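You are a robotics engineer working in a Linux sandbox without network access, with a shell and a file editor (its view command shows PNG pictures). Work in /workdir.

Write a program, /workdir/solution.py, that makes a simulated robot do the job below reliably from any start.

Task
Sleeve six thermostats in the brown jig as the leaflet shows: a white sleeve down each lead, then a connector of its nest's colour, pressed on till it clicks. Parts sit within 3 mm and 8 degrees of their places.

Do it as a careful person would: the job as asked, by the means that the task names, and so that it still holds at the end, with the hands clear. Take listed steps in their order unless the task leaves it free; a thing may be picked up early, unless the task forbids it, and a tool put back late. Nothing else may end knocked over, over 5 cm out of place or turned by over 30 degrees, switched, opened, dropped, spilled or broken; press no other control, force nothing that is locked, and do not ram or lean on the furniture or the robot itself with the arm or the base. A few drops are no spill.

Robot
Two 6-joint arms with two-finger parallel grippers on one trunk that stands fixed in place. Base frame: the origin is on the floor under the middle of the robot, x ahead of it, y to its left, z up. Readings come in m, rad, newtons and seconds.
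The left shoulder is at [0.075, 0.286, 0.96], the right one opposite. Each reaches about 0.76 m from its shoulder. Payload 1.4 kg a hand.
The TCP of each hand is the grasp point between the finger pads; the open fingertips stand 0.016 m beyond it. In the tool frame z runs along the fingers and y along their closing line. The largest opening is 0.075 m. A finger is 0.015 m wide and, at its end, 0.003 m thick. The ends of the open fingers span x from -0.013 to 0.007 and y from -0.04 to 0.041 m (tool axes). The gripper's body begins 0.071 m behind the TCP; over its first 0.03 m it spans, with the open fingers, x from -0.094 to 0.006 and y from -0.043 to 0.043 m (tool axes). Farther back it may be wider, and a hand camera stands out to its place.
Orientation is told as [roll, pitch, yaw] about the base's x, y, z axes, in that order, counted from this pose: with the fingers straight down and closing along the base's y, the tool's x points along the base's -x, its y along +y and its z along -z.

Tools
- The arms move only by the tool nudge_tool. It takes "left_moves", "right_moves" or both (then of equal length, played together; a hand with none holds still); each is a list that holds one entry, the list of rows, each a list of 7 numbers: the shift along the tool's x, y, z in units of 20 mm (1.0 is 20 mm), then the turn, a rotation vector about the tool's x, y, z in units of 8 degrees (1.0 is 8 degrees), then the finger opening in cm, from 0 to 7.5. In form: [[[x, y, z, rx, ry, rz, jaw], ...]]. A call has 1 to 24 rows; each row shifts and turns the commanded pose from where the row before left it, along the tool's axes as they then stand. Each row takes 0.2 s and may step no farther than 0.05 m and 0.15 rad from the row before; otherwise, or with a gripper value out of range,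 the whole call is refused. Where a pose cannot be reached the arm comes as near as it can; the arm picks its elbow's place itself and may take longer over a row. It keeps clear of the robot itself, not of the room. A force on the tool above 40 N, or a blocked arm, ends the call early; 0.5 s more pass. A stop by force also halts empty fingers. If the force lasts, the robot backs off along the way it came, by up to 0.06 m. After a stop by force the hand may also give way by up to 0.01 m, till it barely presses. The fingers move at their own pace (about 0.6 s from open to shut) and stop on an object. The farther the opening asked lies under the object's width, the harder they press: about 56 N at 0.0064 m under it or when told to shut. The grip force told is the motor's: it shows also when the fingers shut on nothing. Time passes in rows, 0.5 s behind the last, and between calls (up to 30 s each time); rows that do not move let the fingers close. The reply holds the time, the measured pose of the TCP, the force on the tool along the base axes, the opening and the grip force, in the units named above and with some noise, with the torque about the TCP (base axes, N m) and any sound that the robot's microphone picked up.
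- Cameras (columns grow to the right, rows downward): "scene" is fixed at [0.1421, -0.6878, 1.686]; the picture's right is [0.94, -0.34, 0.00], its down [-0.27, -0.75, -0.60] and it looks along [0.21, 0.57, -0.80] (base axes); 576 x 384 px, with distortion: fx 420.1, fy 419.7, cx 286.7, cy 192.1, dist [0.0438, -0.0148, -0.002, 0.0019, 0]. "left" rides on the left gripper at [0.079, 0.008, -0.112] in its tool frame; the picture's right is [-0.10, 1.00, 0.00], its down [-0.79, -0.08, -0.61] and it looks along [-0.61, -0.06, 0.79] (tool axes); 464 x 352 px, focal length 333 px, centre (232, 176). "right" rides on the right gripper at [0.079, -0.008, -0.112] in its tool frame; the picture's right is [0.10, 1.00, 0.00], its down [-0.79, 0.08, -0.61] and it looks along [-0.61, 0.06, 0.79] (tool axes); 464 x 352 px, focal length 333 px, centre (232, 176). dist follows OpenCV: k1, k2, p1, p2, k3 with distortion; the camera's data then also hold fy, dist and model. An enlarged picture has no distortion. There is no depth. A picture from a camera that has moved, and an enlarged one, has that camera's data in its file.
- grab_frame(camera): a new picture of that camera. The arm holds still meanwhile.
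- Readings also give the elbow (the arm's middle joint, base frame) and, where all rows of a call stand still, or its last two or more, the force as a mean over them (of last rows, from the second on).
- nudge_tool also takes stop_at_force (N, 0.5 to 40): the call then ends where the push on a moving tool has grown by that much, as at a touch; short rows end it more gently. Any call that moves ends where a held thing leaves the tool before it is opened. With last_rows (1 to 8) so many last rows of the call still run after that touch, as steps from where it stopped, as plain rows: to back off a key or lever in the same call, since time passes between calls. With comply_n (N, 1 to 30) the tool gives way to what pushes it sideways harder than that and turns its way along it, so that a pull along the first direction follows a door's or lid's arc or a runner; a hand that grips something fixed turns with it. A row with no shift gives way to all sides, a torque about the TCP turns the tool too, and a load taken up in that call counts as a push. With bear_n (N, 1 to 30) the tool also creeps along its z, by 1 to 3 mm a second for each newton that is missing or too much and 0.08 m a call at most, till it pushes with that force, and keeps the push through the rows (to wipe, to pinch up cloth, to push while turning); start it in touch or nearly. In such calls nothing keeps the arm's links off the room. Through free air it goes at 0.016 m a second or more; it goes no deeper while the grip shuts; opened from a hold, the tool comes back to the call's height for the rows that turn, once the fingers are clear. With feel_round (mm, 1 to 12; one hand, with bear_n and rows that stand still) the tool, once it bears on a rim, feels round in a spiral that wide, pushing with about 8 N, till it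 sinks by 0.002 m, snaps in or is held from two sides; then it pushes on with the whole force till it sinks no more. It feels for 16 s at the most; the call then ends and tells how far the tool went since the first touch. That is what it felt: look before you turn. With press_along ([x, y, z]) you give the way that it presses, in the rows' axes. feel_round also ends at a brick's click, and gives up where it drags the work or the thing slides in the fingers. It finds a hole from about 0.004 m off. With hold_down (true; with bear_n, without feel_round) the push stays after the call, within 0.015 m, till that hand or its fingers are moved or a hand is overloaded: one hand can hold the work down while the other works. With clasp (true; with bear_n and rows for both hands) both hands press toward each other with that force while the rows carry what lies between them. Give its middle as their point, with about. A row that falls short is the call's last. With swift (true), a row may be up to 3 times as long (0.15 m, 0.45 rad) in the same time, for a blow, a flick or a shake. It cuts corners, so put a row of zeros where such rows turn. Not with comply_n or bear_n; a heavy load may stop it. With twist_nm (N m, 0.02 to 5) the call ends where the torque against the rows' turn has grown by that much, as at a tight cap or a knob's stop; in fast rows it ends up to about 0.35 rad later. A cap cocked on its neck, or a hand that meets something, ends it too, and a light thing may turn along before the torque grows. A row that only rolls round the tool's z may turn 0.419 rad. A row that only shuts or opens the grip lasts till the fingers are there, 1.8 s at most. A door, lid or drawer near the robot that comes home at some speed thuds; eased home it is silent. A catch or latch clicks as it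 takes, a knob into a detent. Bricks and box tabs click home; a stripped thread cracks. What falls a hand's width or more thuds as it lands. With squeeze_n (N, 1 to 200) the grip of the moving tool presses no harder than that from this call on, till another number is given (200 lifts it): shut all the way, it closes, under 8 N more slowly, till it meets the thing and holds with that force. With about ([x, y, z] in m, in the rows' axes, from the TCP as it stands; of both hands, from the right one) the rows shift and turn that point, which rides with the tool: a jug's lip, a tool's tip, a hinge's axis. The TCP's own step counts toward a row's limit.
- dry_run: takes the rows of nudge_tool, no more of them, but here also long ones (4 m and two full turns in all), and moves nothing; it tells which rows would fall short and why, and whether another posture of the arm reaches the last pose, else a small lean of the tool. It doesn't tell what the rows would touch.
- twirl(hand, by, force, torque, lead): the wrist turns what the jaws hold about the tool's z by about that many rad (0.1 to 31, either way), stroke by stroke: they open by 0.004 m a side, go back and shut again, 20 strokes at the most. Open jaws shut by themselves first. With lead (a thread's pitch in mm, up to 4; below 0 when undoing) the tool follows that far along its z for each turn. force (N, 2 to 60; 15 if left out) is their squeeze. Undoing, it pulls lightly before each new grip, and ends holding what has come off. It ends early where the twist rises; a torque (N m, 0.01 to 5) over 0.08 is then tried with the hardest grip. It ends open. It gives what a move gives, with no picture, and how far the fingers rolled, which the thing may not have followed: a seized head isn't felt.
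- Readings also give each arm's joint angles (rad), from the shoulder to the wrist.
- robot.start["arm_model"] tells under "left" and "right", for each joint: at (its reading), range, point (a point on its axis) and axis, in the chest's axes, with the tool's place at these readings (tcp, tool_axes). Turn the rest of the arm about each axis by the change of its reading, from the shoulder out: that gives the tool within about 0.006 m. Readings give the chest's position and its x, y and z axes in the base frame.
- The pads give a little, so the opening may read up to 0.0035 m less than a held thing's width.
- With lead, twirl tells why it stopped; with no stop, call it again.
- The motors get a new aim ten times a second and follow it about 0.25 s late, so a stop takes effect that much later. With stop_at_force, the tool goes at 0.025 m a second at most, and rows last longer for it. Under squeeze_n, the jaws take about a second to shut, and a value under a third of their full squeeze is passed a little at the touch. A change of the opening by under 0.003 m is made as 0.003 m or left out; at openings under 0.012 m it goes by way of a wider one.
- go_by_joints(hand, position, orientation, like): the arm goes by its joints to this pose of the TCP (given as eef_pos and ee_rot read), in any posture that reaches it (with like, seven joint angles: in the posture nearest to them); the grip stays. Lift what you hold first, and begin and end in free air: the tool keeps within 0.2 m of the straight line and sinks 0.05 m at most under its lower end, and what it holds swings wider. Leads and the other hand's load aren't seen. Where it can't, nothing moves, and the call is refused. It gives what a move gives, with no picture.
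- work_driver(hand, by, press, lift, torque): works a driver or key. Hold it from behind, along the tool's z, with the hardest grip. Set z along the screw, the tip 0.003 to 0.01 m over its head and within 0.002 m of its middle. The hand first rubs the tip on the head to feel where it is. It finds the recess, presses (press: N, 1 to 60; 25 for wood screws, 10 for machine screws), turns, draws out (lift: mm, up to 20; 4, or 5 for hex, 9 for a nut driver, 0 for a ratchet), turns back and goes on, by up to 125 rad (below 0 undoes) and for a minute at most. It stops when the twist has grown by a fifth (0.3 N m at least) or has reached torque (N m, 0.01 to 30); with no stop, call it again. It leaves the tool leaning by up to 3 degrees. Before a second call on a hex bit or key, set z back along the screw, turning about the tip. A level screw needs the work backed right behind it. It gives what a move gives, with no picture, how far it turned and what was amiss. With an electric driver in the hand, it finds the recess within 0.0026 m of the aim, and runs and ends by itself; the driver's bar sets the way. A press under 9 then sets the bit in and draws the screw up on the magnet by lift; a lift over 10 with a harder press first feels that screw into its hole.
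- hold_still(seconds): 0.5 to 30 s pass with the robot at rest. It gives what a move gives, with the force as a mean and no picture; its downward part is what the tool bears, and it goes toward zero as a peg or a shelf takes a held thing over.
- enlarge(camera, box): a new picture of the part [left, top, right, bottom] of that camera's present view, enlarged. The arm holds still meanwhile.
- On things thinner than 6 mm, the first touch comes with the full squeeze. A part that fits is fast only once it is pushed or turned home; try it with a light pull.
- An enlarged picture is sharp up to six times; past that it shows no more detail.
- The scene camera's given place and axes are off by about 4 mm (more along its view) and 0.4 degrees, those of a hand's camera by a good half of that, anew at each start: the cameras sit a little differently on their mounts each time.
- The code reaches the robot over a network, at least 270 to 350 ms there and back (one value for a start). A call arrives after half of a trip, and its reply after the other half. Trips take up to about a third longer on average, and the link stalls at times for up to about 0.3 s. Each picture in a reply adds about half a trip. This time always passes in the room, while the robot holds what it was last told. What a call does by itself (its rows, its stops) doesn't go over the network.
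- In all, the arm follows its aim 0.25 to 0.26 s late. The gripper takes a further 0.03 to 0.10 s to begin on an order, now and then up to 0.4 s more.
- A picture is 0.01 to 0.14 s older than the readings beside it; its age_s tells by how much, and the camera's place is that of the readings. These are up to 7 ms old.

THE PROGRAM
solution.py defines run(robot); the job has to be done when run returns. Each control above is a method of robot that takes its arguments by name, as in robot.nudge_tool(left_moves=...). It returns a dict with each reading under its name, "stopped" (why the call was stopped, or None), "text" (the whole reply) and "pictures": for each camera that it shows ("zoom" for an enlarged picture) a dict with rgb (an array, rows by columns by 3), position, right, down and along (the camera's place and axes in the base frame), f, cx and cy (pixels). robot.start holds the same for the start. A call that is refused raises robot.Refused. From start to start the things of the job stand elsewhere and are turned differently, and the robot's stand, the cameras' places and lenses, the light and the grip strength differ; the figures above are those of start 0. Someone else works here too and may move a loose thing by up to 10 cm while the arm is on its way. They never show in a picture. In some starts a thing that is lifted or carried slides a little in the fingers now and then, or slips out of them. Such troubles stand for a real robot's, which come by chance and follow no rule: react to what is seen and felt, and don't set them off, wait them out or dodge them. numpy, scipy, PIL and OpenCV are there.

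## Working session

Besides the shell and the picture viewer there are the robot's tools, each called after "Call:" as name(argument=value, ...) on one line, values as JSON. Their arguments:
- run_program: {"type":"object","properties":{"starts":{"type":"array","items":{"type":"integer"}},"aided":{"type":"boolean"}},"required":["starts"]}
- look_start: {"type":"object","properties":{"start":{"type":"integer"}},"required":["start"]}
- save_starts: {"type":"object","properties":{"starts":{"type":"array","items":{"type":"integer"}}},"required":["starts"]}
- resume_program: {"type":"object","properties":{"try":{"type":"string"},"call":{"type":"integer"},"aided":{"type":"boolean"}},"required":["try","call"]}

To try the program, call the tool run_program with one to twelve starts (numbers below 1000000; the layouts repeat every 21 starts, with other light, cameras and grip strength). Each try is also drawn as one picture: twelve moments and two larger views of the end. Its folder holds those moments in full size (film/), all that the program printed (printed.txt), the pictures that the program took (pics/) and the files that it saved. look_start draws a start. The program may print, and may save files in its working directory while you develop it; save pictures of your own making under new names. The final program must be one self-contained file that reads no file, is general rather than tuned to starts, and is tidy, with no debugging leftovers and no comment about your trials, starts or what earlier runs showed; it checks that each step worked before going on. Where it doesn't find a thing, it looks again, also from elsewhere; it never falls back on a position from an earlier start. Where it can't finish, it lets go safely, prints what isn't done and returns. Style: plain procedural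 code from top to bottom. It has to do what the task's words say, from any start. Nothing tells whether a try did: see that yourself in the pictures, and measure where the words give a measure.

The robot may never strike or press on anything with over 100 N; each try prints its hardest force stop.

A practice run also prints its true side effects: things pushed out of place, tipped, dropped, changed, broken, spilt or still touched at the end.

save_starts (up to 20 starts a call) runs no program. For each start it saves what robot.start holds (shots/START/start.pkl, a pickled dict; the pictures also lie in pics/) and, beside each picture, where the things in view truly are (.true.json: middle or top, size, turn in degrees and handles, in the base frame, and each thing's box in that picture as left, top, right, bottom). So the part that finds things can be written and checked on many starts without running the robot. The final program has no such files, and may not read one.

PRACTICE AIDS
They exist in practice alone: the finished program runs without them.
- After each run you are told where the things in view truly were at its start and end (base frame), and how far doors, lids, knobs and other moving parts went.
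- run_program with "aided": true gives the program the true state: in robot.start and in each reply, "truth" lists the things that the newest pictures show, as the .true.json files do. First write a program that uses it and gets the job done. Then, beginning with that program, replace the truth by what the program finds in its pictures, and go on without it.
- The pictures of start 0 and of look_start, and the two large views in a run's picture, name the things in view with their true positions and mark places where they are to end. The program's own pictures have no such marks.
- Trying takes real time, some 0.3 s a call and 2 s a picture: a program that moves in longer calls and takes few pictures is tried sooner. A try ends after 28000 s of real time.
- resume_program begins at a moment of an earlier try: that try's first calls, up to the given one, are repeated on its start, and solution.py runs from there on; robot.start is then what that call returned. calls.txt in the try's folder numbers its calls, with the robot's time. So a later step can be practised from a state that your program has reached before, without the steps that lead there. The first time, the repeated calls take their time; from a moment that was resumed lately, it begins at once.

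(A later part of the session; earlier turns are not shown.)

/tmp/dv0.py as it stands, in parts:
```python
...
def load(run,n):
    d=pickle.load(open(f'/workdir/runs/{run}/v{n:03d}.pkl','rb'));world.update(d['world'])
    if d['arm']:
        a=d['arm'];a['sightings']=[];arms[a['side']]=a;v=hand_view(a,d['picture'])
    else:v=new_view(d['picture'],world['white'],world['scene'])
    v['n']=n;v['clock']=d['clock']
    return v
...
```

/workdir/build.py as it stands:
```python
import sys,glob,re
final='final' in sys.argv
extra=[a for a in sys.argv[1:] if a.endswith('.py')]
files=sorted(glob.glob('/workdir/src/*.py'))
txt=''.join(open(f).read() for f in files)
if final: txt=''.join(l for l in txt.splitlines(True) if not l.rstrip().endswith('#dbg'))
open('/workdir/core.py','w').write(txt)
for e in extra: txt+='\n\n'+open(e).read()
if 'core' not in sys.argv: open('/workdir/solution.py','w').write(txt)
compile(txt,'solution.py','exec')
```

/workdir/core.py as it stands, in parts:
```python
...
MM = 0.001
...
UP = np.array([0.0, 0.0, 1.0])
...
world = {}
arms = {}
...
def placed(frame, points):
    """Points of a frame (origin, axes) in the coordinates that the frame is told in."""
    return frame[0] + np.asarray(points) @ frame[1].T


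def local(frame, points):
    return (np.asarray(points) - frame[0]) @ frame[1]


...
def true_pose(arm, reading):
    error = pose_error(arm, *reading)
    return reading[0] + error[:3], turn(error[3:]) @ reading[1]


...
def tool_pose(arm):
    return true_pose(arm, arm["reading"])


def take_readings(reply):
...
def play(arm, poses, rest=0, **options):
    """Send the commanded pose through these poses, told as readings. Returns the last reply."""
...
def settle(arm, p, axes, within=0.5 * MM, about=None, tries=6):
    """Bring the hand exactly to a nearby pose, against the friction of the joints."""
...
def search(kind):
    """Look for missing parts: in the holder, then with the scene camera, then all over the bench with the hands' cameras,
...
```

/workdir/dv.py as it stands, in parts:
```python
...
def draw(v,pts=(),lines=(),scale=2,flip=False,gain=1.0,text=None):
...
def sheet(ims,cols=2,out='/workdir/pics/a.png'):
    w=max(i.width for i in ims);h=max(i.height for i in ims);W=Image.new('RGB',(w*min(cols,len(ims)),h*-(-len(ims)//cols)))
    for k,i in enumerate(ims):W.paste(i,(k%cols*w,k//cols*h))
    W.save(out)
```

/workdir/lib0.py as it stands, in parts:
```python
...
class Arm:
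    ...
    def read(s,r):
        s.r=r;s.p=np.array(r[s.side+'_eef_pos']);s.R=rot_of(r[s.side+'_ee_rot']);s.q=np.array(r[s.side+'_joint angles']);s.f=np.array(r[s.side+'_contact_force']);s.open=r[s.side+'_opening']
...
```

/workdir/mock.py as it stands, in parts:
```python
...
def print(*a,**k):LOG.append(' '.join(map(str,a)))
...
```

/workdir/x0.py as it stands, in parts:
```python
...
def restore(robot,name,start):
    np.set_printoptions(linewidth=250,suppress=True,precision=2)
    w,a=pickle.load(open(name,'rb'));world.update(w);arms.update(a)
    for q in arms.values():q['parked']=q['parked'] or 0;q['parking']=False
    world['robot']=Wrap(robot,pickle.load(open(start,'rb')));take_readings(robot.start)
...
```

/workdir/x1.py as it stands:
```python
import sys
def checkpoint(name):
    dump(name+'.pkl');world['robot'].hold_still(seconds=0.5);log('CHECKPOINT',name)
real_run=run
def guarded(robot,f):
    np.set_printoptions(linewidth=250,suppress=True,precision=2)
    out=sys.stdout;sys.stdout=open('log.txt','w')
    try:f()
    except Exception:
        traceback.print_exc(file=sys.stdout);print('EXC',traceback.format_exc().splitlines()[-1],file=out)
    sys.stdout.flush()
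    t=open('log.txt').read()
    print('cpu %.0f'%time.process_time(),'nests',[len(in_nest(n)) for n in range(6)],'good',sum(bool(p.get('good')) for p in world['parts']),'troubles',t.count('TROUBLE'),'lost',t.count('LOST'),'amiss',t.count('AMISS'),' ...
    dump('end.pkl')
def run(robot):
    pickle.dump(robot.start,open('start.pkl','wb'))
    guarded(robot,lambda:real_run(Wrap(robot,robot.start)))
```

```bash
cd /workdir && grep -n -B22 -A8 "STOPPED" runs/052_start6317/log.txt | cut -c1-190; echo; grep -nE "TAKE|TROUBLE|SEARCH|ASIDE|examined|gone" runs/052_start6311/log.txt | head -60 | cut -c1-150
```

```text
519-1501.8    lower [ -0.91  -0.58 -16.44] 0.08 [-0.6  0.8  2.9]
520-1503.0    lower [  0.64  -0.18 -23.11] 0.38 [-0.3  0.5  1.6]
521-1504.2    lower [  0.16  -0.83 -30.55] -0.12 [2.4 0.4 0.7]
522-1505.4    lower [ -0.69  -0.83 -37.49] -0.12 [ 0.2 -0.8  1.3]
523-1506.5    lower [ -0.06  -0.65 -45.28] -0.92 [-1.3 -0.5  1.9]
524-1507.8    lower [  0.12  -0.32 -51.62] -0.32 [ 0.3 -0.5  2.7]
525-1508.9    lower [  0.27  -0.61 -58.48] -0.22 [-0.4 -0.3  2. ]
526-1510.1    lower [ -0.21  -0.78 -65.22] -0.02 [-1.3  0.1  1.1]
527-1511.3    lower [ -1.13  -0.77 -72.46] -0.32 [0.5 0.3 1.7]
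528-1512.5    lower [ -0.51  -0.72 -78.62] 0.48 [-1.  -0.8  1.8]
529-1513.7    lower [ -0.17  -0.5  -81.87] -0.44 [-1.6 -1.1  1.4]
530-1521.2   verify sleeve 201 0.92 0.52
531-1521.2 VERIFIED sleeve 1 [np.True_]
532-1521.2 SEARCH connector
533-1680.7 holder 235 [1.27 8.64] 0.72
534-1680.7 TAKE sleeve None right cost 0.41 pitch 25.0 grip [ 0.  0. 55.] 25.0
535-1680.7   hover 0.0
536-1691.6   line up 236 [ 0.53 -6.69  0.  ] 0.88
537-1695.6   line up 237 [ 0.03 -0.43  0.  ] 0.89
538-1697.2   centre 238 -0.65 0.9
539-1698.9   centre 239 -0.57 0.9
540-1698.9    TEXT nudge_tool ['stopped in row 1 (right hand): the force on the tool passed its limit at 49 N (the readings are from after the stop); the commanded pose is now the measured o
541:1700.5 STOPPED right stopped in row 1 (right hand): the force on the tool passed its limit at 49 N (the readings are from after the stop); the commanded pose is now the measured one [-0.
542-1700.5 shut sleeve 4.3
543-1702.9 FIT sleeve 2 0.35 24.79
544-1719.8     lead 241 0.21 0.72
545-1719.8       end 1.2 -0.27 0.63
546-1719.8     lead 240 0.96 0.75
547-1719.8       end 1.2 3.13 0.6
548-1719.8   over 240 part -3.85 2.47 -0.74 0.83
549-1719.8   over 241 part -5.16 -6.98 0.57 0.79

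13:  77.5 SEARCH connector
14: 169.5 TROUBLE: no free way for the right arm
16: 169.5 TROUBLE: no free way for the right arm
18: 169.5 TROUBLE: no free way for the right arm
20: 169.5 TROUBLE: the right hand cannot look there
22: 169.5 TROUBLE: no free way for the right arm
24: 169.5 TROUBLE: no free way for the right arm
26: 169.5 TROUBLE: no free way for the right arm
28: 169.5 TROUBLE: the right hand cannot look there
30: 169.5 TROUBLE: no free way for the right arm
32: 169.5 TROUBLE: no free way for the right arm
34: 169.5 TROUBLE: no free way for the right arm
36: 169.5 TROUBLE: the right hand cannot look there
38: 169.5 TROUBLE: no free way for the right arm
40: 169.5 TROUBLE: no free way for the right arm
42: 169.5 TROUBLE: no free way for the right arm
44: 169.5 TROUBLE: the right hand cannot look there
46: 203.4 TROUBLE: no free way for the right arm
49: 231.9 examined connector blue [ 357.04 -237.89  744.5 ] 128.85 0.0 0.94
51: 238.6 examined connector yellow [ 206.79 -383.52  744.5 ] 25.35 0.0 0.87
53: 243.2 examined connector yellow [ 206.95 -383.37  744.5 ] 25.66 0.0 0.86
54: 243.2 TAKE connector yellow right cost 4.18 pitch -22.5 grip [-14.78  -3.14  10.97] 20.0
66: 268.8 ASIDE connector [ 223.97 -160.04  747.5 ]
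72: 298.0 examined connector yellow [ 219.74 -363.39  744.5 ] 57.47 0.0 0.95
74: 305.1 examined connector blue [ 377.18 -522.33  744.5 ] -89.02 -0.0 0.96
76: 314.2 examined thermostat yellow [ 405.29 -155.53  747.  ] -99.19 1.0 0.92
77: 314.2 TAKE thermostat yellow right cost 0.08 pitch 25.0 grip [ 0.  0. 35.] 22.4
100: 413.1 examined thermostat yellow [ 493.58 -162.88  747.  ] -164.27 1.0 0.92
101: 413.1 TAKE thermostat yellow right cost 0.08 pitch 25.0 grip [ 0.  0. 35.] 22.4
123: 493.4 examined thermostat yellow [ 392.95 -475.28  747.  ] 124.74 1.0 0.92
124: 493.4 TAKE thermostat yellow right cost 0.08 pitch 25.0 grip [ 0.  0. 35.] 22.4
144: 560.6 TROUBLE in fit: the thermostat did not go into its nest
161: 630.0 examined thermostat yellow [ 301.54 -184.49  747.  ] 160.65 1.0 0.91
162: 630.0 TAKE thermostat yellow right cost 0.31 pitch 10.0 grip [ 0.  0. 35.] 22.4
188: 729.3 examined thermostat yellow [363.66 -93.22 747.  ] -157.51 1.0 0.91
189: 729.3 TAKE thermostat yellow right cost 0.53 pitch 17.5 grip [ 0.  0. 47.] 22.4
212: 827.0 examined thermostat yellow [412.4  -66.96 747.  ] 78.72 1.0 0.93
213: 827.0 TAKE thermostat yellow right cost 4.01 pitch -5.0 grip [ 0.  0. 47.] 22.4
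255: 981.4 TAKE sleeve None right cost 0.41 pitch 25.0 grip [ 0.  0. 55.] 25.0
303:1092.0 TAKE sleeve None right cost 0.41 pitch 25.0 grip [ 0.  0. 55.] 25.0
356:1220.5 TAKE sleeve None right cost 0.41 pitch 25.0 grip [ 0.  0. 55.] 25.0
405:1321.7 TAKE sleeve None right cost 0.41 pitch 25.0 grip [ 0.  0. 55.] 25.0
459:1431.1 TAKE sleeve None right cost 0.41 pitch 25.0 grip [ 0.  0. 55.] 25.0
506:1517.8 TAKE sleeve None right cost 1.27 pitch 25.0 grip [ 0.  0. 55.] 25.0
555:1612.9 examined connector blue [ 357.51 -238.05  744.5 ] 128.9 0.0 0.93
556:1612.9 TAKE connector blue right cost 0.13 pitch -22.5 grip [-13.08  -0.    20.47] 20.0
607:1725.6 examined connector yellow [ 219.51 -363.63  744.5 ] 57.34 0.0 0.97
608:1725.6 TAKE connector yellow right cost 0.3 pitch -30.0 grip [-12.86   0.    22.  ] 20.0
660:1823.1 examined connector blue [ 377.   -523.24  744.5 ] -89.07 -0.0 0.95
661:1823.1 TAKE connector blue right cost 1.99 pitch -15.0 grip [13.01  0.   18.86] 20.0
713:1913.5 examined connector red [ 351.65 -589.2   744.5 ] 93.21 0.0 0.94
715:1925.2 examined connector red [ 348.   -584.94  744.5 ] 93.34 0.0 0.96
716:1925.2 TAKE connector red right cost 0.21 pitch -7.5 grip [-12.65   0.    13.8 ] 20.0
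733:1957.1 ASIDE connector [ 336.79 -499.73  747.5 ]
740:1994.1 examined connector yellow [ 223.26 -157.67  744.5 ] 61.93 0.0 0.96
741:1994.1 TAKE connector yellow right cost 1.97 pitch -15.0 grip [-13.01   0.    18.86] 20.0
797:2121.6 examined connector red [  21.41 -541.    744.5 ] 99.36 0.0 0.94
799:2132.7 examined connector red [  24.34 -539.75  744.5 ] 99.92 0.0 0.93
800:2132.7 TAKE connector red right cost 0.38 pitch -15.0 grip [-13.01   0.    12.14] 20.0
815:2160.9 ASIDE connector [ 400.38 -436.04  747.5 ]
```

```bash
cd /workdir && grep -l squeeze_n *.py src/* | head; sed -n 540,541p runs/052_start6317/log.txt; grep -n "1698\.\|1699\.\|1700\.\|1697\." runs/052_start6317/calls.txt | head; cat x9.py; grep -h "centre " runs/052_*/log.txt | awk '{print $4}' | tr '\n' ' '
```

```text
1698.9    TEXT nudge_tool ['stopped in row 1 (right hand): the force on the tool passed its limit at 49 N (the readings are from after the stop); the commanded pose is now the measured one']
1700.5 STOPPED right stopped in row 1 (right hand): the force on the tool passed its limit at 49 N (the readings are from after the stop); the commanded pose is now the measured one [-0.4  0.5  1.1]
974:974 1697.2 s nudge_tool
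975:975 1697.5 s enlarge
976:976 1698.9 s nudge_tool
977:977 1699.2 s enlarge
978:978 1700.5 s nudge_tool
MODE='same'
def run(robot):
    R='/workdir/runs/050_start5034/'
    restore(robot,R+'sleeve.pkl',R+'start.pkl')
    d=pickle.load(open(R+'v182.pkl','rb'));world.update(d['world']);arms['right']=arm=d['arm'];arm.setdefault('sightings',[])
    before=tool_pose(arm)
    take_readings(robot.start);arm['aim']=arm['reading']
    part=min(loose('sleeve'),key=lambda p:norm(middle_of(p)-tool_pose(arm)[0]))
    def measure(tag):
        tool=tool_pose(arm);axis=UP;spot=placed(part['frame'],55*MM*UP)
        v=look_closely(arm,spot-15*MM*UP,0.08);side=across_view(v,spot)
        a,b,q=find_rod(v,spot-35*MM*UP,spot+5*MM*UP,SLEEVE_RADIUS,7*MM,3*MM)
        print(tag,'low',local(tool,spot-35*MM*UP+a*side)/MM,'high',local(tool,spot+5*MM*UP+b*side)/MM,'q %.2f'%q,'y axis',tool[1][:,1],'force',arm['force'],'open',arm['opening']/MM)
    np.set_printoptions(linewidth=250,suppress=True,precision=2)
    print('moved since picture',local(before,tool_pose(arm)[0])/MM)
    measure('before')
    for k in range(4):
        r=set_jaw(arm,0)
        print(r['stopped'] and r['stopped'][:90],r['right_gripper_force'])
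        measure('shut')
        set_jaw(arm,0.025)
        measure('open')
0.13 0.05 1.26 -0.35 0.81 -0.54 0.23 -0.41 -0.43 0.97 1.14 0.84 0.87 0.9 0.67 0.25 -0.89 -0.77 0.63 0.78 0.95 0.91 0.89 0.65 -0.1 0.38 -0.74 -0.02 -0.47 0.35 1.1 1.16 1.56 1.01 -0.24 0.12 0.45 -1.13 -0.96 1.26 1.17 -1.57 0.58 -1.18 1.25 0.8 0.86 -0.93 -0.6 -0.01 -0.27 -1.84 0.45 -0.29 -0.18 0.02 -0.51 -0.46 0.16 -0.38 0.34 -2.16 -1.61 -0.31 -0.71 -0.58 -1.28 -1.47 -0.91 -0.07 -0.13 -0.01 -0.33 -1.16 0.2 -0.88 -0.69 0.35 -0.04 -0.81 -0.72 -0.46 -0.13 0.56 -0.95 -0.72 -0.62 0.47 -1.42 -1.12 -0.81 1.34 0.68 0.63 -0.34 -1.77 -1.71 -0.01 -1.3 -1.02 0.9 0.97 0.98 0.14 -0.3 -1.25 0.3 -0.24 0.4 0.76 -0.08 -0.08 1.09 1.04 0.87 -0.56 -1.58 -1.11 -1.1 -0.98 -0.0 -0.17 -0.44 0.07 -1.15 0.47 -0.09 -1.62 -1.17 -0.17 -0.15 -0.78 -0.78 0.32 -0.65 -0.57 0.44 -0.44 -0.44 -0.76 -0.57 -1.06 0.26 -0.86 -1.01 -0.46 -0.07 -0.89 -1.03 -0.74 -0.85 -0.41 0.38 
```

```bash
cd /workdir && python3 build.py core && python3 ms.py 3 1.3 052_start6317:235-240 2>&1 | tail -3; cat ms.py
```

```text
    v=load(r,k);ims.append(draw(v,scale=sc*464/v['rgb'].shape[1],flip=bool(v['arm']),gain=float(np.clip(110/np.percentile(v['grey'],70),1,2)),text='%s %d %s t=%.0f'%(r[-2:],k,v['arm']['side'] if v['arm'] else 'scene',v['clock'])))
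  File "<string>", line 5, in load
FileNotFoundError: [Errno 2] No such file or directory: '/workdir/runs/052_startstart6317/v235.pkl'
# ms.py cols scale run:n run:a-b ...
import sys
exec(open('/workdir/dv.py').read())
cols=int(sys.argv[1]);sc=float(sys.argv[2]);ims=[]
for w in sys.argv[3:]:
    if ':' in w:r,w=w.split(':');r=r.replace('_','_start')
    a,b=(w.split('-')+[w])[:2]
    for k in range(int(a),int(b)+1):
        v=load(r,k);ims.append(draw(v,scale=sc*464/v['rgb'].shape[1],flip=bool(v['arm']),gain=float(np.clip(110/np.percentile(v['grey'],70),1,2)),text='%s %d %s t=%.0f'%(r[-2:],k,v['arm']['side'] if v['arm'] else 'scene',v['clock'])))
sheet(ims,cols)
```

```bash
cd /workdir && python3 ms.py 3 1.3 052_6317:235-240 2>&1 | tail -3
```

```text
(no output)
```

View /workdir/pics/a.png

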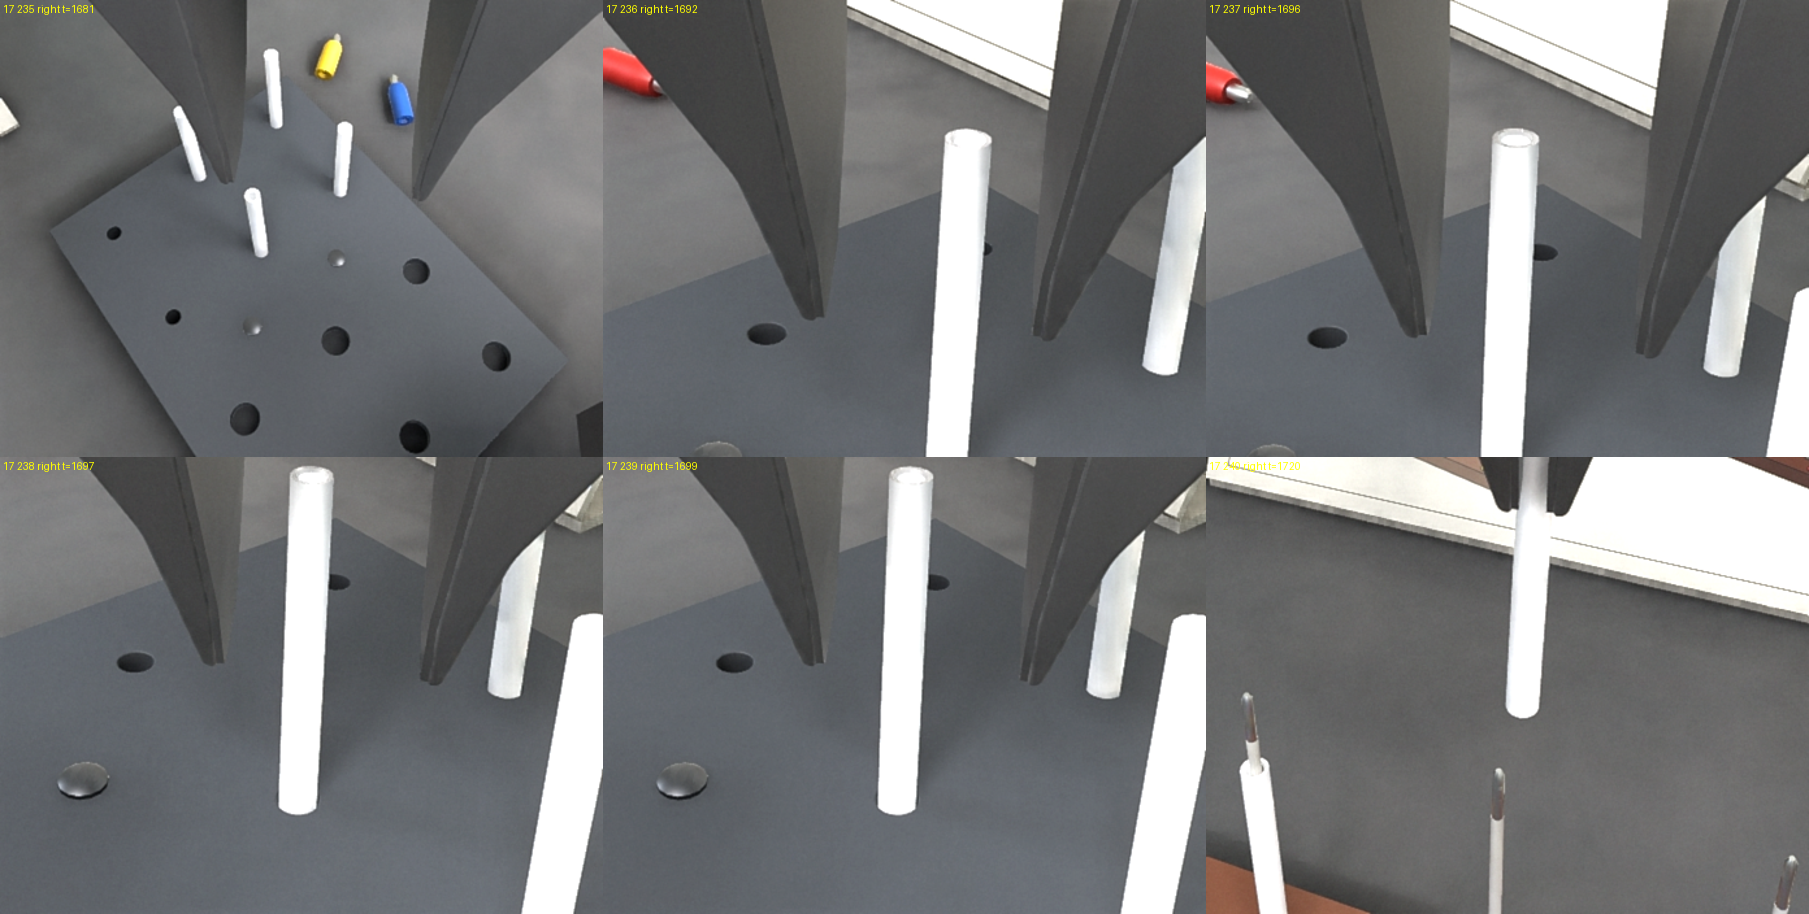

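```bash
cd /workdir && cat > x10.py <<'EOF'
def run(robot):
    R='/workdir/runs/052_start6317/'
    restore(robot,R+'sleeve.pkl',R+'start.pkl')
    d=pickle.load(open(R+'v239.pkl','rb'));world.update(d['world']);arms['right']=arm=d['arm'];arm.setdefault('sightings',[])
    world['robot']=robot
    take_readings(robot.start);arm['aim']=arm['reading']
    np.set_printoptions(linewidth=250,suppress=True,precision=2)
    home=tool_pose(arm)
    import re
    def close(mode):
        out=[]
        def go(jaw,**o):
            rows=[[0,0,0.002*(-1)**k,0,0,0,jaw] for k in range(12)]
            r=robot.nudge_tool(right_moves=[rows],stop_at_force=6,**o);take_readings(r)
            if r['stopped']:
                arm['aim']=arm['reading']
            out.append('%s open %.1f F %s'%((r['stopped'] or '-')[:110],arm['opening']/MM,arm['force']))
        if mode=='plain':go(0,squeeze_n=200)
        elif mode=='s5':go(0,squeeze_n=5)
        elif mode=='s20':go(0,squeeze_n=20)
        return out
    for rep in range(2):
        for off in (0,1.5,-1.5,3,-3):
            settle(arm,home[0]+off*MM*home[1][:,1],home[1],0.4*MM)
            for mode in ('plain','s5','s20'):
                print(off,'%.1f'%(local(home,tool_pose(arm)[0])[1]/MM),mode,close(mode))
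                arm['jaw']=0.025;play(arm,[],1,squeeze_n=200)
EOF
python3 build.py x0.py x1.py x10.py
```

```text
(no output)
```

Call:
resume_program(try="052_start6317", call=977)

```text
start 6317: the program ran to its end; ended at 1903 s after 102 calls; force stops 1, the hardest at 49 N; side effects: none; picture: runs/053_start6317/film.png
truly, at the start (base frame, m): stiff-lead thermostat middle [0.452, -0.355, 0.787], turned -80.0 degrees; short sleeve middle [0.3, -0.46, 0.777], turned -135.0 degrees; stiff-lead thermostat middle [0.725, -0.207, 0.787], turned -111.0 degrees; short sleeve middle [0.27, -0.489, 0.777], turned -135.0 degrees; stiff-lead thermostat middle [0.354, -0.1, 0.787], turned 120.0 degrees; short sleeve middle [0.24, -0.519, 0.777], turned -135.0 degrees; stiff-lead thermostat middle [0.603, -0.139, 0.787], turned 138.0 degrees; short sleeve middle [0.331, -0.491, 0.777], turned -135.0 degrees; stiff-lead thermostat middle [0.486, -0.026, 0.787], turned -86.0 degrees; short sleeve middle [0.301, -0.52, 0.777], turned -135.0 degrees; stiff-lead thermostat middle [0.549, -0.056, 0.787], turned 155.0 degrees; short sleeve middle [0.272, -0.55, 0.777], turned -135.0 degrees; red connector middle [0.316, -0.278, 0.745], turned 17.0 degrees; blue connector middle [0.215, -0.579, 0.745], turned -77.0 degrees; yellow connector middle [0.524, -0.34, 0.745], turned -2.0 degrees; blue connector middle [0.353, -0.265, 0.745], turned -41.0 degrees
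truly, at the end (base frame, m): stiff-lead thermostat middle [0.465, -0.221, 0.796], turned -136.0 degrees; short sleeve middle [0.499, -0.188, 0.791], turned -112.0 degrees; stiff-lead thermostat middle [0.431, -0.255, 0.796], turned -135.0 degrees; short sleeve middle [0.27, -0.489, 0.777], turned 179.0 degrees; stiff-lead thermostat middle [0.363, -0.323, 0.796], turned -136.0 degrees; short sleeve middle [0.24, -0.519, 0.777], turned -135.0 degrees; stiff-lead thermostat middle [0.397, -0.289, 0.796], turned -135.0 degrees; short sleeve middle [0.465, -0.221, 0.791], turned -137.0 degrees; stiff-lead thermostat middle [0.499, -0.188, 0.796], turned -135.0 degrees; short sleeve middle [0.301, -0.52, 0.777], turned -135.0 degrees; stiff-lead thermostat middle [0.329, -0.357, 0.796], turned -137.0 degrees; short sleeve middle [0.272, -0.55, 0.777], turned -135.0 degrees; red connector middle [0.278, -0.238, 0.744], turned -28.0 degrees; yellow connector middle [0.434, -0.084, 0.744], turned 30.0 degrees; blue connector middle [0.351, -0.175, 0.744], turned 101.0 degrees; red connector middle [0.431, -0.399, 0.744], turned -31.0 degrees
0 0.0 plain ['stopped in row 1 (right hand): the force on the tool passed its limit at 49 N (the readings are from after the open 4.3 F [-0.1  0.3  1.1]']
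0 1.8 s5 ['- open 4.3 F [-1.   0.4  0.5]']
0 2.0 s20 ['- open 4.0 F [-0.6 -0.5  0. ]']
1.5 1.8 plain ['- open 3.6 F [ 0.8 -2.7 -0.2]']
1.5 2.3 s5 ['- open 4.3 F [ 0.6  0.6 -0.1]']
1.5 2.0 s20 ['- open 4.0 F [-0.1 -0.9  0.2]']
-1.5 -1.9 plain ['- open 3.6 F [-0.4  0.3  3.7]']
-1.5 0.4 s5 ['- open 4.3 F [ 2.2 -1.   1.1]']
-1.5 0.8 s20 ['- open 4.0 F [-0.3  0.5  1.6]']
3 3.3 plain ['- open 3.6 F [-2.4  1.3  1.2]']
3 2.3 s5 ['- open 4.3 F [0.3 0.  0.2]']
3 2.6 s20 ['- open 4.0 F [-2.   1.  -0.3]']
-3 -3.1 plain ['- open 3.6 F [ 1.1 -0.6 -0.2]']
-3 0.6 s5 ['- open 4.3 F [-1.2  1.8 -0.3]']
-3 0.5 s20 ['- open 4.0 F [-0.7  1.5  0.1]']
0 0.0 plain ['- open 3.6 F [ 0.4 -1.6  0.8]']
0 0.6 s5 ['- open 4.3 F [ 1.1 -2.3  0.8]']
0 1.8 s20 ['- open 4.0 F [ 0.7 -1.4  1.2]']
1.5 1.5 plain ['- open 3.6 F [ 1.9 -1.2  0.3]']
1.5 0.7 s5 ['- open 4.3 F [-1.7  2.9  1.4]']
1.5 2.3 s20 ['- open 4.0 F [-1.5  1.8  0.3]']
-1.5 -1.6 plain ['stopped in row 1 (right hand): the force on the tool changed by as much as was asked; the commanded pose now l open 4.0 F [0.7 0.2 1.1]']
-1.5 1.9 s5 ['- open 4.7 F [ 0.7 -0.9  1.1]']
-1.5 2.2 s20 ['- open 4.3 F [-1.2  2.8  0.2]']
3 2.7 plain ['- open 4.0 F [-0.1  0.4 -0.8]']
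3 2.3 s5 ['- open 4.7 F [-1.6  2.2  1.1]']
3 2.7 s20 ['- open 4.3 F [-0.2 -0.2  0.6]']
-3 -2.7 plain ['- open 3.6 F [ 0.1  0.1 -0.3]']
-3 -2.9 s5 ['- open 4.3 F [-1.6  3.5  1.1]']
-3 -1.5 s20 ['- open 4.0 F [-1.8  2.3  0.4]']
```

```bash
cd /workdir && python3 - <<'EOF'
s=open('x10.py').read()
i=s.index("    for rep in range(2):")
s=s[:i]+'''    res={}
    rng=np.random.default_rng(0)
    for rep in range(25):
        for mode in ('s5','s20','plain'):
            off=rng.uniform(-2,1.0)
            settle(arm,home[0]+off*MM*home[1][:,1],home[1],0.5*MM,tries=3)
            y0=local(home,tool_pose(arm)[0])[1]/MM
            o=close(mode)[0]
            m=re.search(r'limit at (\\d+)',o)
            res.setdefault(mode,[]).append('%.1f>%.1f%s'%(y0,local(home,tool_pose(arm)[0])[1]/MM,'' if o[0]=='-' else '!!'+(m.group(1) if m else '')))
            arm['jaw']=0.025;play(arm,[],1,squeeze_n=200)
    for k,v in res.items():print(k,sum('!!' in x for x in v),' '.join(v))
'''
open('x10.py','w').write(s)
EOF
python3 build.py x0.py x1.py x10.py; cat > t58.py <<'EOF'
exec(open('/workdir/dv.py').read())
ims=[]
for r,n in (('052_start6317',239),('052_start6317',237),('050_start5034',182)):
    v=load(r,n);arm=v['arm'];tool=true_pose(arm,v['reading'])
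    o=arm['opening']/2
    print(arm['opening'],arm['shift']/MM,arm['mount'][0]/MM)
    L=[(placed(tool,np.array([(7*MM,s*o,-12*MM),(7*MM,s*o,16*MM),(-6*MM,s*o,16*MM)])),(255,0,0)) for s in (-1,1)]
    L+=[(placed(tool,np.array([(0,0,0)]))+np.outer((-50,12),MM*UP),(0,255,0))]
    ims.append(draw(v,lines=L,scale=1.4,flip=True))
sheet(ims,3)
EOF
python3 t58.py; sed -n '/def calibrate_camera/,/^def /p' src/50_bench.py
```

```text
0.0248 [0. 0. 0.] [  79.81   -7.96 -111.6 ]
0.0248 [0. 0. 0.] [  79.81   -7.96 -111.6 ]
0.0246 [0.48 0.85 1.24] [  79.84   -7.93 -111.49]
def calibrate_camera(arm):
    """Find how the camera sits on its mount, from the open fingertips against the light wall."""
    view = look(arm, tool_pose(arm)[0], 1.7)
    tool = true_pose(arm, view["reading"])
    tips = placed(tool, [(6 * MM, s * (arm["opening"] / 2 + 1.2 * MM), 15.7 * MM) for s in (-1, 1)])
    grey = cv2.GaussianBlur(view["grey"], (0, 0), 0.7)
    seen = []
    for u, v in project(view, tips).astype(int):
        left, top = max(u - 36, 0), max(v - 40, 0)
        patch = cv2.resize(grey[top:v + 50, left:u + 36], None, fx=4, fy=4, interpolation=cv2.INTER_CUBIC)
        wall, finger = np.median(patch[:40]), np.percentile(patch, 5)
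        labels = ndimage.label(patch < (wall + finger) / 2)[0]
        rows, columns = np.nonzero(labels == np.bincount(labels[-1], minlength=2)[1:].argmax() + 1)
        if wall < 1.6 * finger + 15 or len(rows) < 2000 or rows.min() < 8:
            return False
        end = rows < rows.min() + 10
        seen.append((np.array([columns[end].mean(), rows.min() - 0.5]) - 1.5) / 4 + (left, top))
    shift = np.zeros(3)
    for _ in range(3):
        miss, slopes = jacobian(lambda x: (project(view, tips - tool[1] @ x) - seen).ravel(), shift)
        shift -= np.linalg.lstsq(slopes, miss, rcond=None)[0]
    log("mount", arm["side"], shift / MM, miss) #dbg
    if norm(shift) > 9 * MM or norm(miss) > 4:
        return False
    arm["shift"] = arm["shift"] + shift
    return True
```

Call:
resume_program(try="052_start6317", call=977)

```text
start 6317: the program ran to its end; ended at 2280 s after 344 calls; force stops 2, the hardest at 46 N; side effects: none; picture: runs/054_start6317/film.png
truly, at the start (base frame, m): stiff-lead thermostat middle [0.452, -0.355, 0.787], turned -80.0 degrees; short sleeve middle [0.3, -0.46, 0.777], turned -135.0 degrees; stiff-lead thermostat middle [0.725, -0.207, 0.787], turned -111.0 degrees; short sleeve middle [0.27, -0.489, 0.777], turned -135.0 degrees; stiff-lead thermostat middle [0.354, -0.1, 0.787], turned 120.0 degrees; short sleeve middle [0.24, -0.519, 0.777], turned -135.0 degrees; stiff-lead thermostat middle [0.603, -0.139, 0.787], turned 138.0 degrees; short sleeve middle [0.331, -0.491, 0.777], turned -135.0 degrees; stiff-lead thermostat middle [0.486, -0.026, 0.787], turned -86.0 degrees; short sleeve middle [0.301, -0.52, 0.777], turned -135.0 degrees; stiff-lead thermostat middle [0.549, -0.056,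 0.787], turned 155.0 degrees; short sleeve middle [0.272, -0.55, 0.777], turned -135.0 degrees; red connector middle [0.316, -0.278, 0.745], turned 17.0 degrees; blue connector middle [0.215, -0.579, 0.745], turned -77.0 degrees; yellow connector middle [0.524, -0.34, 0.745], turned -2.0 degrees; blue connector middle [0.353, -0.265, 0.745], turned -41.0 degrees
truly, at the end (base frame, m): stiff-lead thermostat middle [0.465, -0.221, 0.796], turned -136.0 degrees; short sleeve middle [0.499, -0.188, 0.791], turned -112.0 degrees; stiff-lead thermostat middle [0.431, -0.255, 0.796], turned -135.0 degrees; short sleeve middle [0.271, -0.49, 0.777], turned -120.0 degrees; stiff-lead thermostat middle [0.363, -0.323, 0.796], turned -136.0 degrees; short sleeve middle [0.24, -0.519, 0.777], turned -135.0 degrees; stiff-lead thermostat middle [0.397, -0.289, 0.796], turned -135.0 degrees; short sleeve middle [0.465, -0.221, 0.791], turned -137.0 degrees; stiff-lead thermostat middle [0.499, -0.188, 0.796], turned -135.0 degrees; short sleeve middle [0.301, -0.52, 0.777], turned -135.0 degrees; stiff-lead thermostat middle [0.329, -0.357, 0.796], turned -137.0 degrees; short sleeve middle [0.272, -0.55, 0.777], turned -135.0 degrees; red connector middle [0.278, -0.238, 0.744], turned -28.0 degrees; yellow connector middle [0.434, -0.084, 0.744], turned 30.0 degrees; blue connector middle [0.351, -0.175, 0.744], turned 101.0 degrees; red connector middle [0.431, -0.399, 0.744], turned -31.0 degrees
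s5 6 0.0>1.8 -1.6>0.3 -0.3>1.1 -0.6>1.1 -0.4>0.8 -0.8>0.9 -0.3>1.7!! -2.3>0.6 -0.8>1.9!! 1.1>1.4 0.4>1.2 -0.2>1.3 -1.7>0.9 -0.6>1.8 0.0>1.3 0.4>1.6 -1.3>1.1!! -1.9>1.3!! -1.8>0.3 0.1>0.8 -0.1>0.5 -0.8>1.0!! -1.4>1.3!! -1.9>0.4 -1.1>1.3
s20 6 -1.1>0.9 -0.4>1.5 0.6>0.9 0.1>1.7!! -1.8>0.8 -0.6>0.7 -0.2>1.2!! -0.8>0.3 -1.1>1.3 -0.4>1.0 -1.4>0.6 -0.1>0.4!!46 -1.1>0.4!! -0.3>1.5 -1.8>0.7 -2.3>1.2 0.2>1.5 0.3>1.1 -1.2>0.5!! -1.2>0.8 -1.8>0.9 -0.5>1.5!! 0.1>1.6 0.5>1.4 -0.8>0.7
plain 9 -1.8>1.0!! 1.1>1.2 -0.9>0.7 -1.8>0.8 -0.7>1.9!! -0.6>1.0!! -2.1>0.2 0.5>2.9!! -0.3>1.7 -0.1>1.6 -2.0>0.4 -0.6>1.2!!40 1.6>1.7 -1.7>0.6!! -1.3>0.9 -0.1>0.7 0.5>1.3 -3.3>0.6 -0.3>1.0 -2.0>1.6!! -2.5>0.1 0.2>1.0!! -0.4>1.0 1.1>1.5 -1.2>1.0!!
```

View /workdir/pics/a.png

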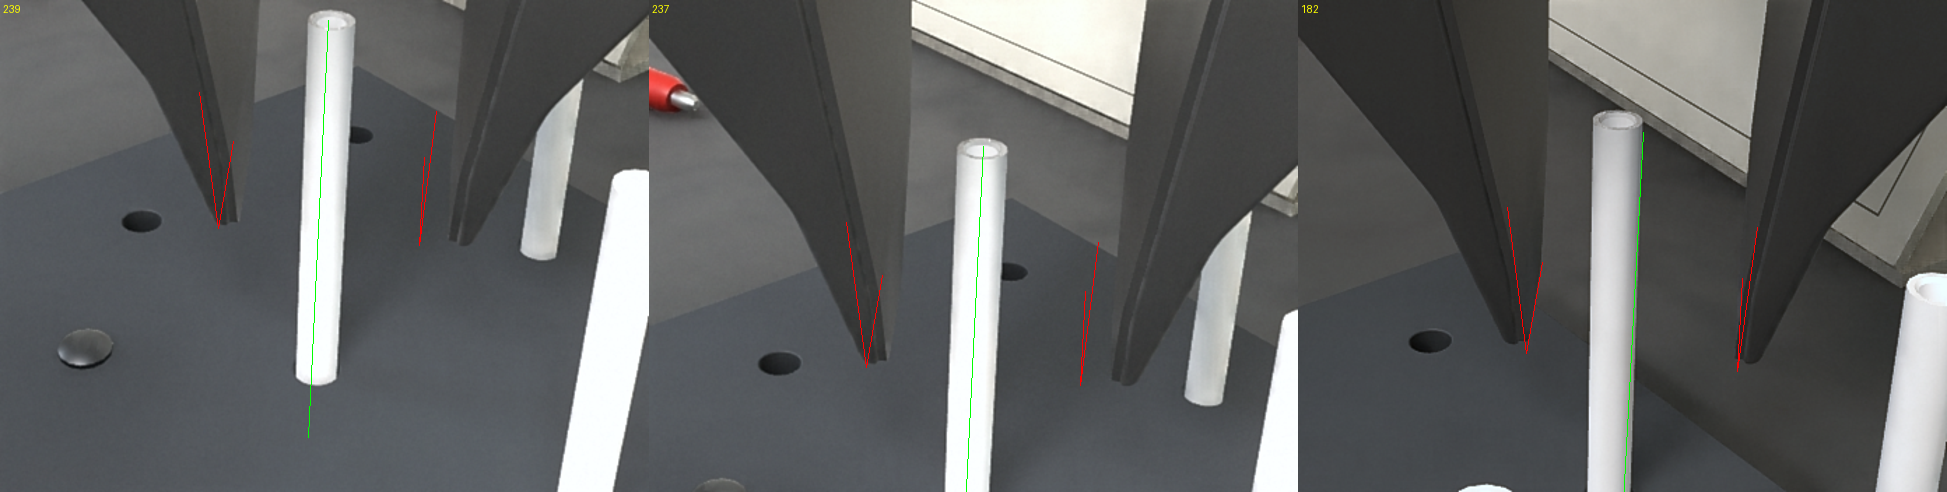

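```bash
cd /workdir && for d in runs/052_* runs/050_* runs/048_* runs/045_*; do echo "$d $(grep ' mount ' $d/log.txt | awk '{$1="";$2="";print}' | tr -s ' ' | tr '\n' '|')"; done | cut -c1-260; python3 build.py core; python3 ms.py 4 1 052_6317:1-6
```

```text
runs/052_start6300  right [1.39 2.29 3.24] [ 0.05 -0.6 -0.05 0.62]| left [-2.91 3.25 4.62] [-0.04 -0.46 0.04 0.45]|
runs/052_start6303  right [ 2.65 -1.87 1.26] [-0. 0.06 0. -0.06]| left [-2.57 -0.46 4.08] [-0.06 -0.74 0.06 0.72]|
runs/052_start6304  right [-3.71 -1.48 8.08] [ 0.03 -0.35 -0.03 0.37]| right [-3.67 -1.54 7.89] [ 0.01 -0.1 -0. 0.1 ]| left [-2.9 -1.33 4.97] [ 0.02 0.28 -0.02 -0.27]|
runs/052_start6306  right [-3.46 0.06 6.08] [ 0.01 -0.08 -0.01 0.09]| left [-2.81 -2.27 5.87] [-0.03 -0.38 0.03 0.37]|
runs/052_start6307  right [-0.8 -1.5 -0.79] [-0.07 0.87 0.08 -0.89]| left [ 1.11 0.49 -1.32] [-0.08 -0.93 0.08 0.9 ]|
runs/052_start6308  right [-4.8 -1.49 3.42] [ 0.02 -0.22 -0.02 0.22]| left [4.64 1.85 3.25] [-0.01 -0.11 0.01 0.1 ]|
runs/052_start6310  right [ 0.85 0.88 -2.09] [-0.04 0.4 0.04 -0.41]| left [-1.87 1.74 1.07] [-0.03 -0.36 0.03 0.35]|
runs/052_start6311  right [-3.05 -1.74 3.98] [ 0.02 -0.2 -0.02 0.21]| left [-3.85 0.46 0.3 ] [-0.03 -0.34 0.03 0.33]|
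runs/052_start6313  right [-2.46 -1.1 2.26] [ 0.02 -0.26 -0.02 0.27]| left [-2.27 -0.75 6.94] [-0.01 -0.15 0.01 0.15]|
runs/052_start6315  right [ 0.77 -1.56 2.91] [-0.01 0.12 0.01 -0.12]| left [-2.9 -1.65 4.13] [-0.06 -0.69 0.06 0.67]|
runs/052_start6317  right [-4.68 3.42 7.18] [-0.02 0.2 0.02 -0.21]| right [-4.65 3.43 7.14] [-0.02 0.21 0.02 -0.22]| right [-4.68 3.41 7.19] [-0.02 0.2 0.02 -0.21]| right [-4.67 3.43 7.17] [-0.02 0.21 0.02 -0.21]| left [ 2.87 -1.59 2.13] [-0.01 -0.08 0.01 0.08
runs/052_start6320  right [-3.92 0.64 4.52] [-0.01 0.11 0.01 -0.12]| left [-3.76 -2.26 2.85] [-0.04 -0.47 0.04 0.46]|
runs/050_start5019  right [-0.92 -0.35 0.53] [ 0.04 -0.5 -0.05 0.52]| left [-1.15 -0.09 3.48] [ 0.05 0.55 -0.04 -0.53]|
runs/050_start5021  right [ 0.76 -2.02 3.02] [-0.02 0.23 0.02 -0.24]| left [-0.98 -1.13 0.14] [-0.03 -0.31 0.03 0.3 ]|
runs/050_start5023  right [ 1.45 -2.22 -2.64] [-0.04 0.41 0.04 -0.42]| left [-4.09 -3.64 3.36] [ 0. 0.05 -0. -0.05]|
runs/050_start5025  right [-1.06 -0.03 2.11] [-0.02 0.18 0.02 -0.19]| left [-3.36 -0.29 3.01] [-0.06 -0.75 0.06 0.72]|
runs/050_start5026  right [-4.68 2.25 3.53] [ 0.04 -0.45 -0.04 0.46]| left [-5.1 0.01 5.68] [ 0.03 0.4 -0.03 -0.39]|
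runs/050_start5027  right [-1.57 0.77 7.14] [-0.01 0.09 0.01 -0.09]| left [0.98 0.3 2.67] [ 0.06 0.71 -0.06 -0.69]|
runs/050_start5028  right [0.62 0.76 3.74] [-0.01 0.07 0.01 -0.07]| left [ 1.03 -1.93 1.15] [ 0.04 0.45 -0.04 -0.44]|
runs/050_start5029  right [ 0.14 -0.48 -1.59] [-0.03 0.32 0.03 -0.33]| left [-5.4 -1.67 7.09] [-0.05 -0.6 0.05 0.58]| left [-5.39 -1.67 7.07] [-0.05 -0.6 0.05 0.58]| left [-5.37 -1.66 7.04] [-0.05 -0.6 0.05 0.58]| left [-5.37 -1.67 7.04] [-0.05 -0.6 0.05 0.58]
runs/050_start5032  right [-1.89 0.81 5.43] [ 0.04 -0.51 -0.04 0.52]| left [-1.66 0.87 4.3 ] [-0.03 -0.33 0.03 0.32]|
runs/050_start5034  right [0.48 0.85 1.24] [ 0.04 -0.41 -0.04 0.43]| left [-0.53 -1.46 0.99] [ 0.02 0.19 -0.02 -0.18]|
runs/050_start5036  right [-1.29 -1.22 2.82] [ 0.01 -0.16 -0.01 0.16]| left [-1.05 0.69 1.38] [ 0.08 0.9 -0.08 -0.87]|
runs/050_start5039  right [-0.87 1.92 3.16] [-0.01 0.15 0.01 -0.16]| left [-2.72 0.52 3.49] [ 0.01 0.13 -0.01 -0.13]|
runs/048_start4201  right [1.29 0.76 2.3 ] [ 0.02 -0.27 -0.02 0.28]| left [-3.36 0.91 3.9 ] [-0.01 -0.07 0.01 0.07]|
runs/048_start4203  right [-2.08 1.13 3.81] [-0.02 0.27 0.02 -0.28]| left [ 2.76 2.89 -1.11] [ 0.02 0.26 -0.02 -0.25]|
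runs/048_start4205  right [-0.76 0.84 3.7 ] [-0.04 0.44 0.04 -0.46]| left [-4.23 -2.07 4.68] [-0.05 -0.56 0.05 0.54]|
runs/048_start4207  right [ 0.05 0.86 -1.67] [ 0. -0.04 -0. 0.04]| left [-3.48 -2.15 1.78] [-0.02 -0.29 0.02 0.28]|
runs/048_start4210  right [-2.59 1.04 4.15] [ 0.02 -0.2 -0.02 0.2 ]| left [-0. -2.21 -2.35] [ 0. 0.05 -0. -0.05]|
runs/048_start4211  right [-1.62 0.04 1.63] [-0.07 0.82 0.07 -0.85]| left [ 0.18 1.09 -0.87] [-0.02 -0.22 0.02 0.21]|
runs/048_start4212  right [-0.67 -1.19 2.53] [-0. 0.02 0. -0.02]| left [-4.36 -1.57 5.96] [-0.05 -0.52 0.05 0.51]|
runs/048_start4214  right [-0.83 -1.54 2.33] [ 0. -0.01 -0. 0.01]| left [-1.39 1.55 3.26] [-0.02 -0.27 0.02 0.26]|
runs/048_start4216  right [-1.16 -0.21 3. ] [ 0.06 -0.73 -0.06 0.75]| left [-0.75 0.29 0.38] [ 0.01 0.14 -0.01 -0.14]|
runs/048_start4218  right [-1.14 -1.47 -4.07] [ 0.01 -0.15 -0.01 0.15]| left [-3.97 -1.35 3.56] [-0.04 -0.48 0.04 0.46]|
runs/048_start4219  right [-0.12 1.29 -0.76] [ 0.01 -0.06 -0.01 0.06]| left [-2.51 0.09 4.13] [-0.02 -0.18 0.02 0.18]|
runs/048_start4220  right [1.58 0.64 0.17] [-0.04 0.46 0.04 -0.47]| left [-2.21 0.45 4.25] [ 0.07 0.8 -0.07 -0.77]|
runs/045_start3003  right [-0.68 -1.49 0.89] [ 0.06 -0.68 -0.06 0.7 ]| left [ 1.11 -1.17 0.67] [ 0.01 0.17 -0.01 -0.17]|
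runs/045_start3005  right [-0.94 0.14 2.76] [-0.04 0.46 0.04 -0.47]| left [ 2.62 0.39 -0.11] [-0.01 -0.15 0.01 0.14]|
runs/045_start3007  right [-1.66 1.08 2.38] [-0.03 0.37 0.03 -0.38]| left [-0.74 0.91 0.94] [-0.06 -0.73 0.06 0.7 ]|
runs/045_start3009  right [-2.14 0.81 2.56] [-0.03 0.37 0.03 -0.38]| left [ 1.61 0.72 -3.41] [ 0.02 0.28 -0.02 -0.27]|
runs/045_start3010  right [0.33 3.49 1.05] [ 0.02 -0.28 -0.03 0.29]| left [-0.47 -1.67 3.4 ] [ 0.02 0.24 -0.02 -0.23]|
runs/045_start3011  right [0.52 4.87 1.51] [-0. 0.06 0. -0.06]| left [ 2.5 -1.56 0.78] [ 0.01 0.11 -0.01 -0.11]|
runs/045_start3012  right [0.08 0.64 0.3 ] [-0.04 0.53 0.05 -0.55]| left [-3.11 -0.01 4.02] [ 0.08 0.91 -0.08 -0.88]|
runs/045_start3014  right [ 1.27 1.24 -0.38] [ 0.05 -0.6 -0.05 0.62]| left [-1.7 1.47 6.35] [-0.02 -0.23 0.02 0.22]|
runs/045_start3016  right [ 0.85 -0.4 -0.25] [-0.03 0.37 0.03 -0.38]| left [0.34 1.76 0.1 ] [ 0.04 0.4 -0.03 -0.39]|
runs/045_start3018  right [ 3.25 -0.5 -5.51] [ 0.04 -0.42 -0.04 0.44]| left [-1.26 0.11 3.14] [ 0.04 0.41 -0.03 -0.4 ]|
runs/045_start3020  right [-2.08 -0.65 0.43] [ 0.05 -0.55 -0.05 0.57]| left [ 1.21 -2.24 1.17] [ 0. 0.04 -0. -0.04]|
runs/045_start3022  right [-2.12 2.48 2.39] [ 0.05 -0.59 -0.05 0.61]| left [-2.49 -0.82 4.67] [-0.03 -0.38 0.03 0.37]|
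```

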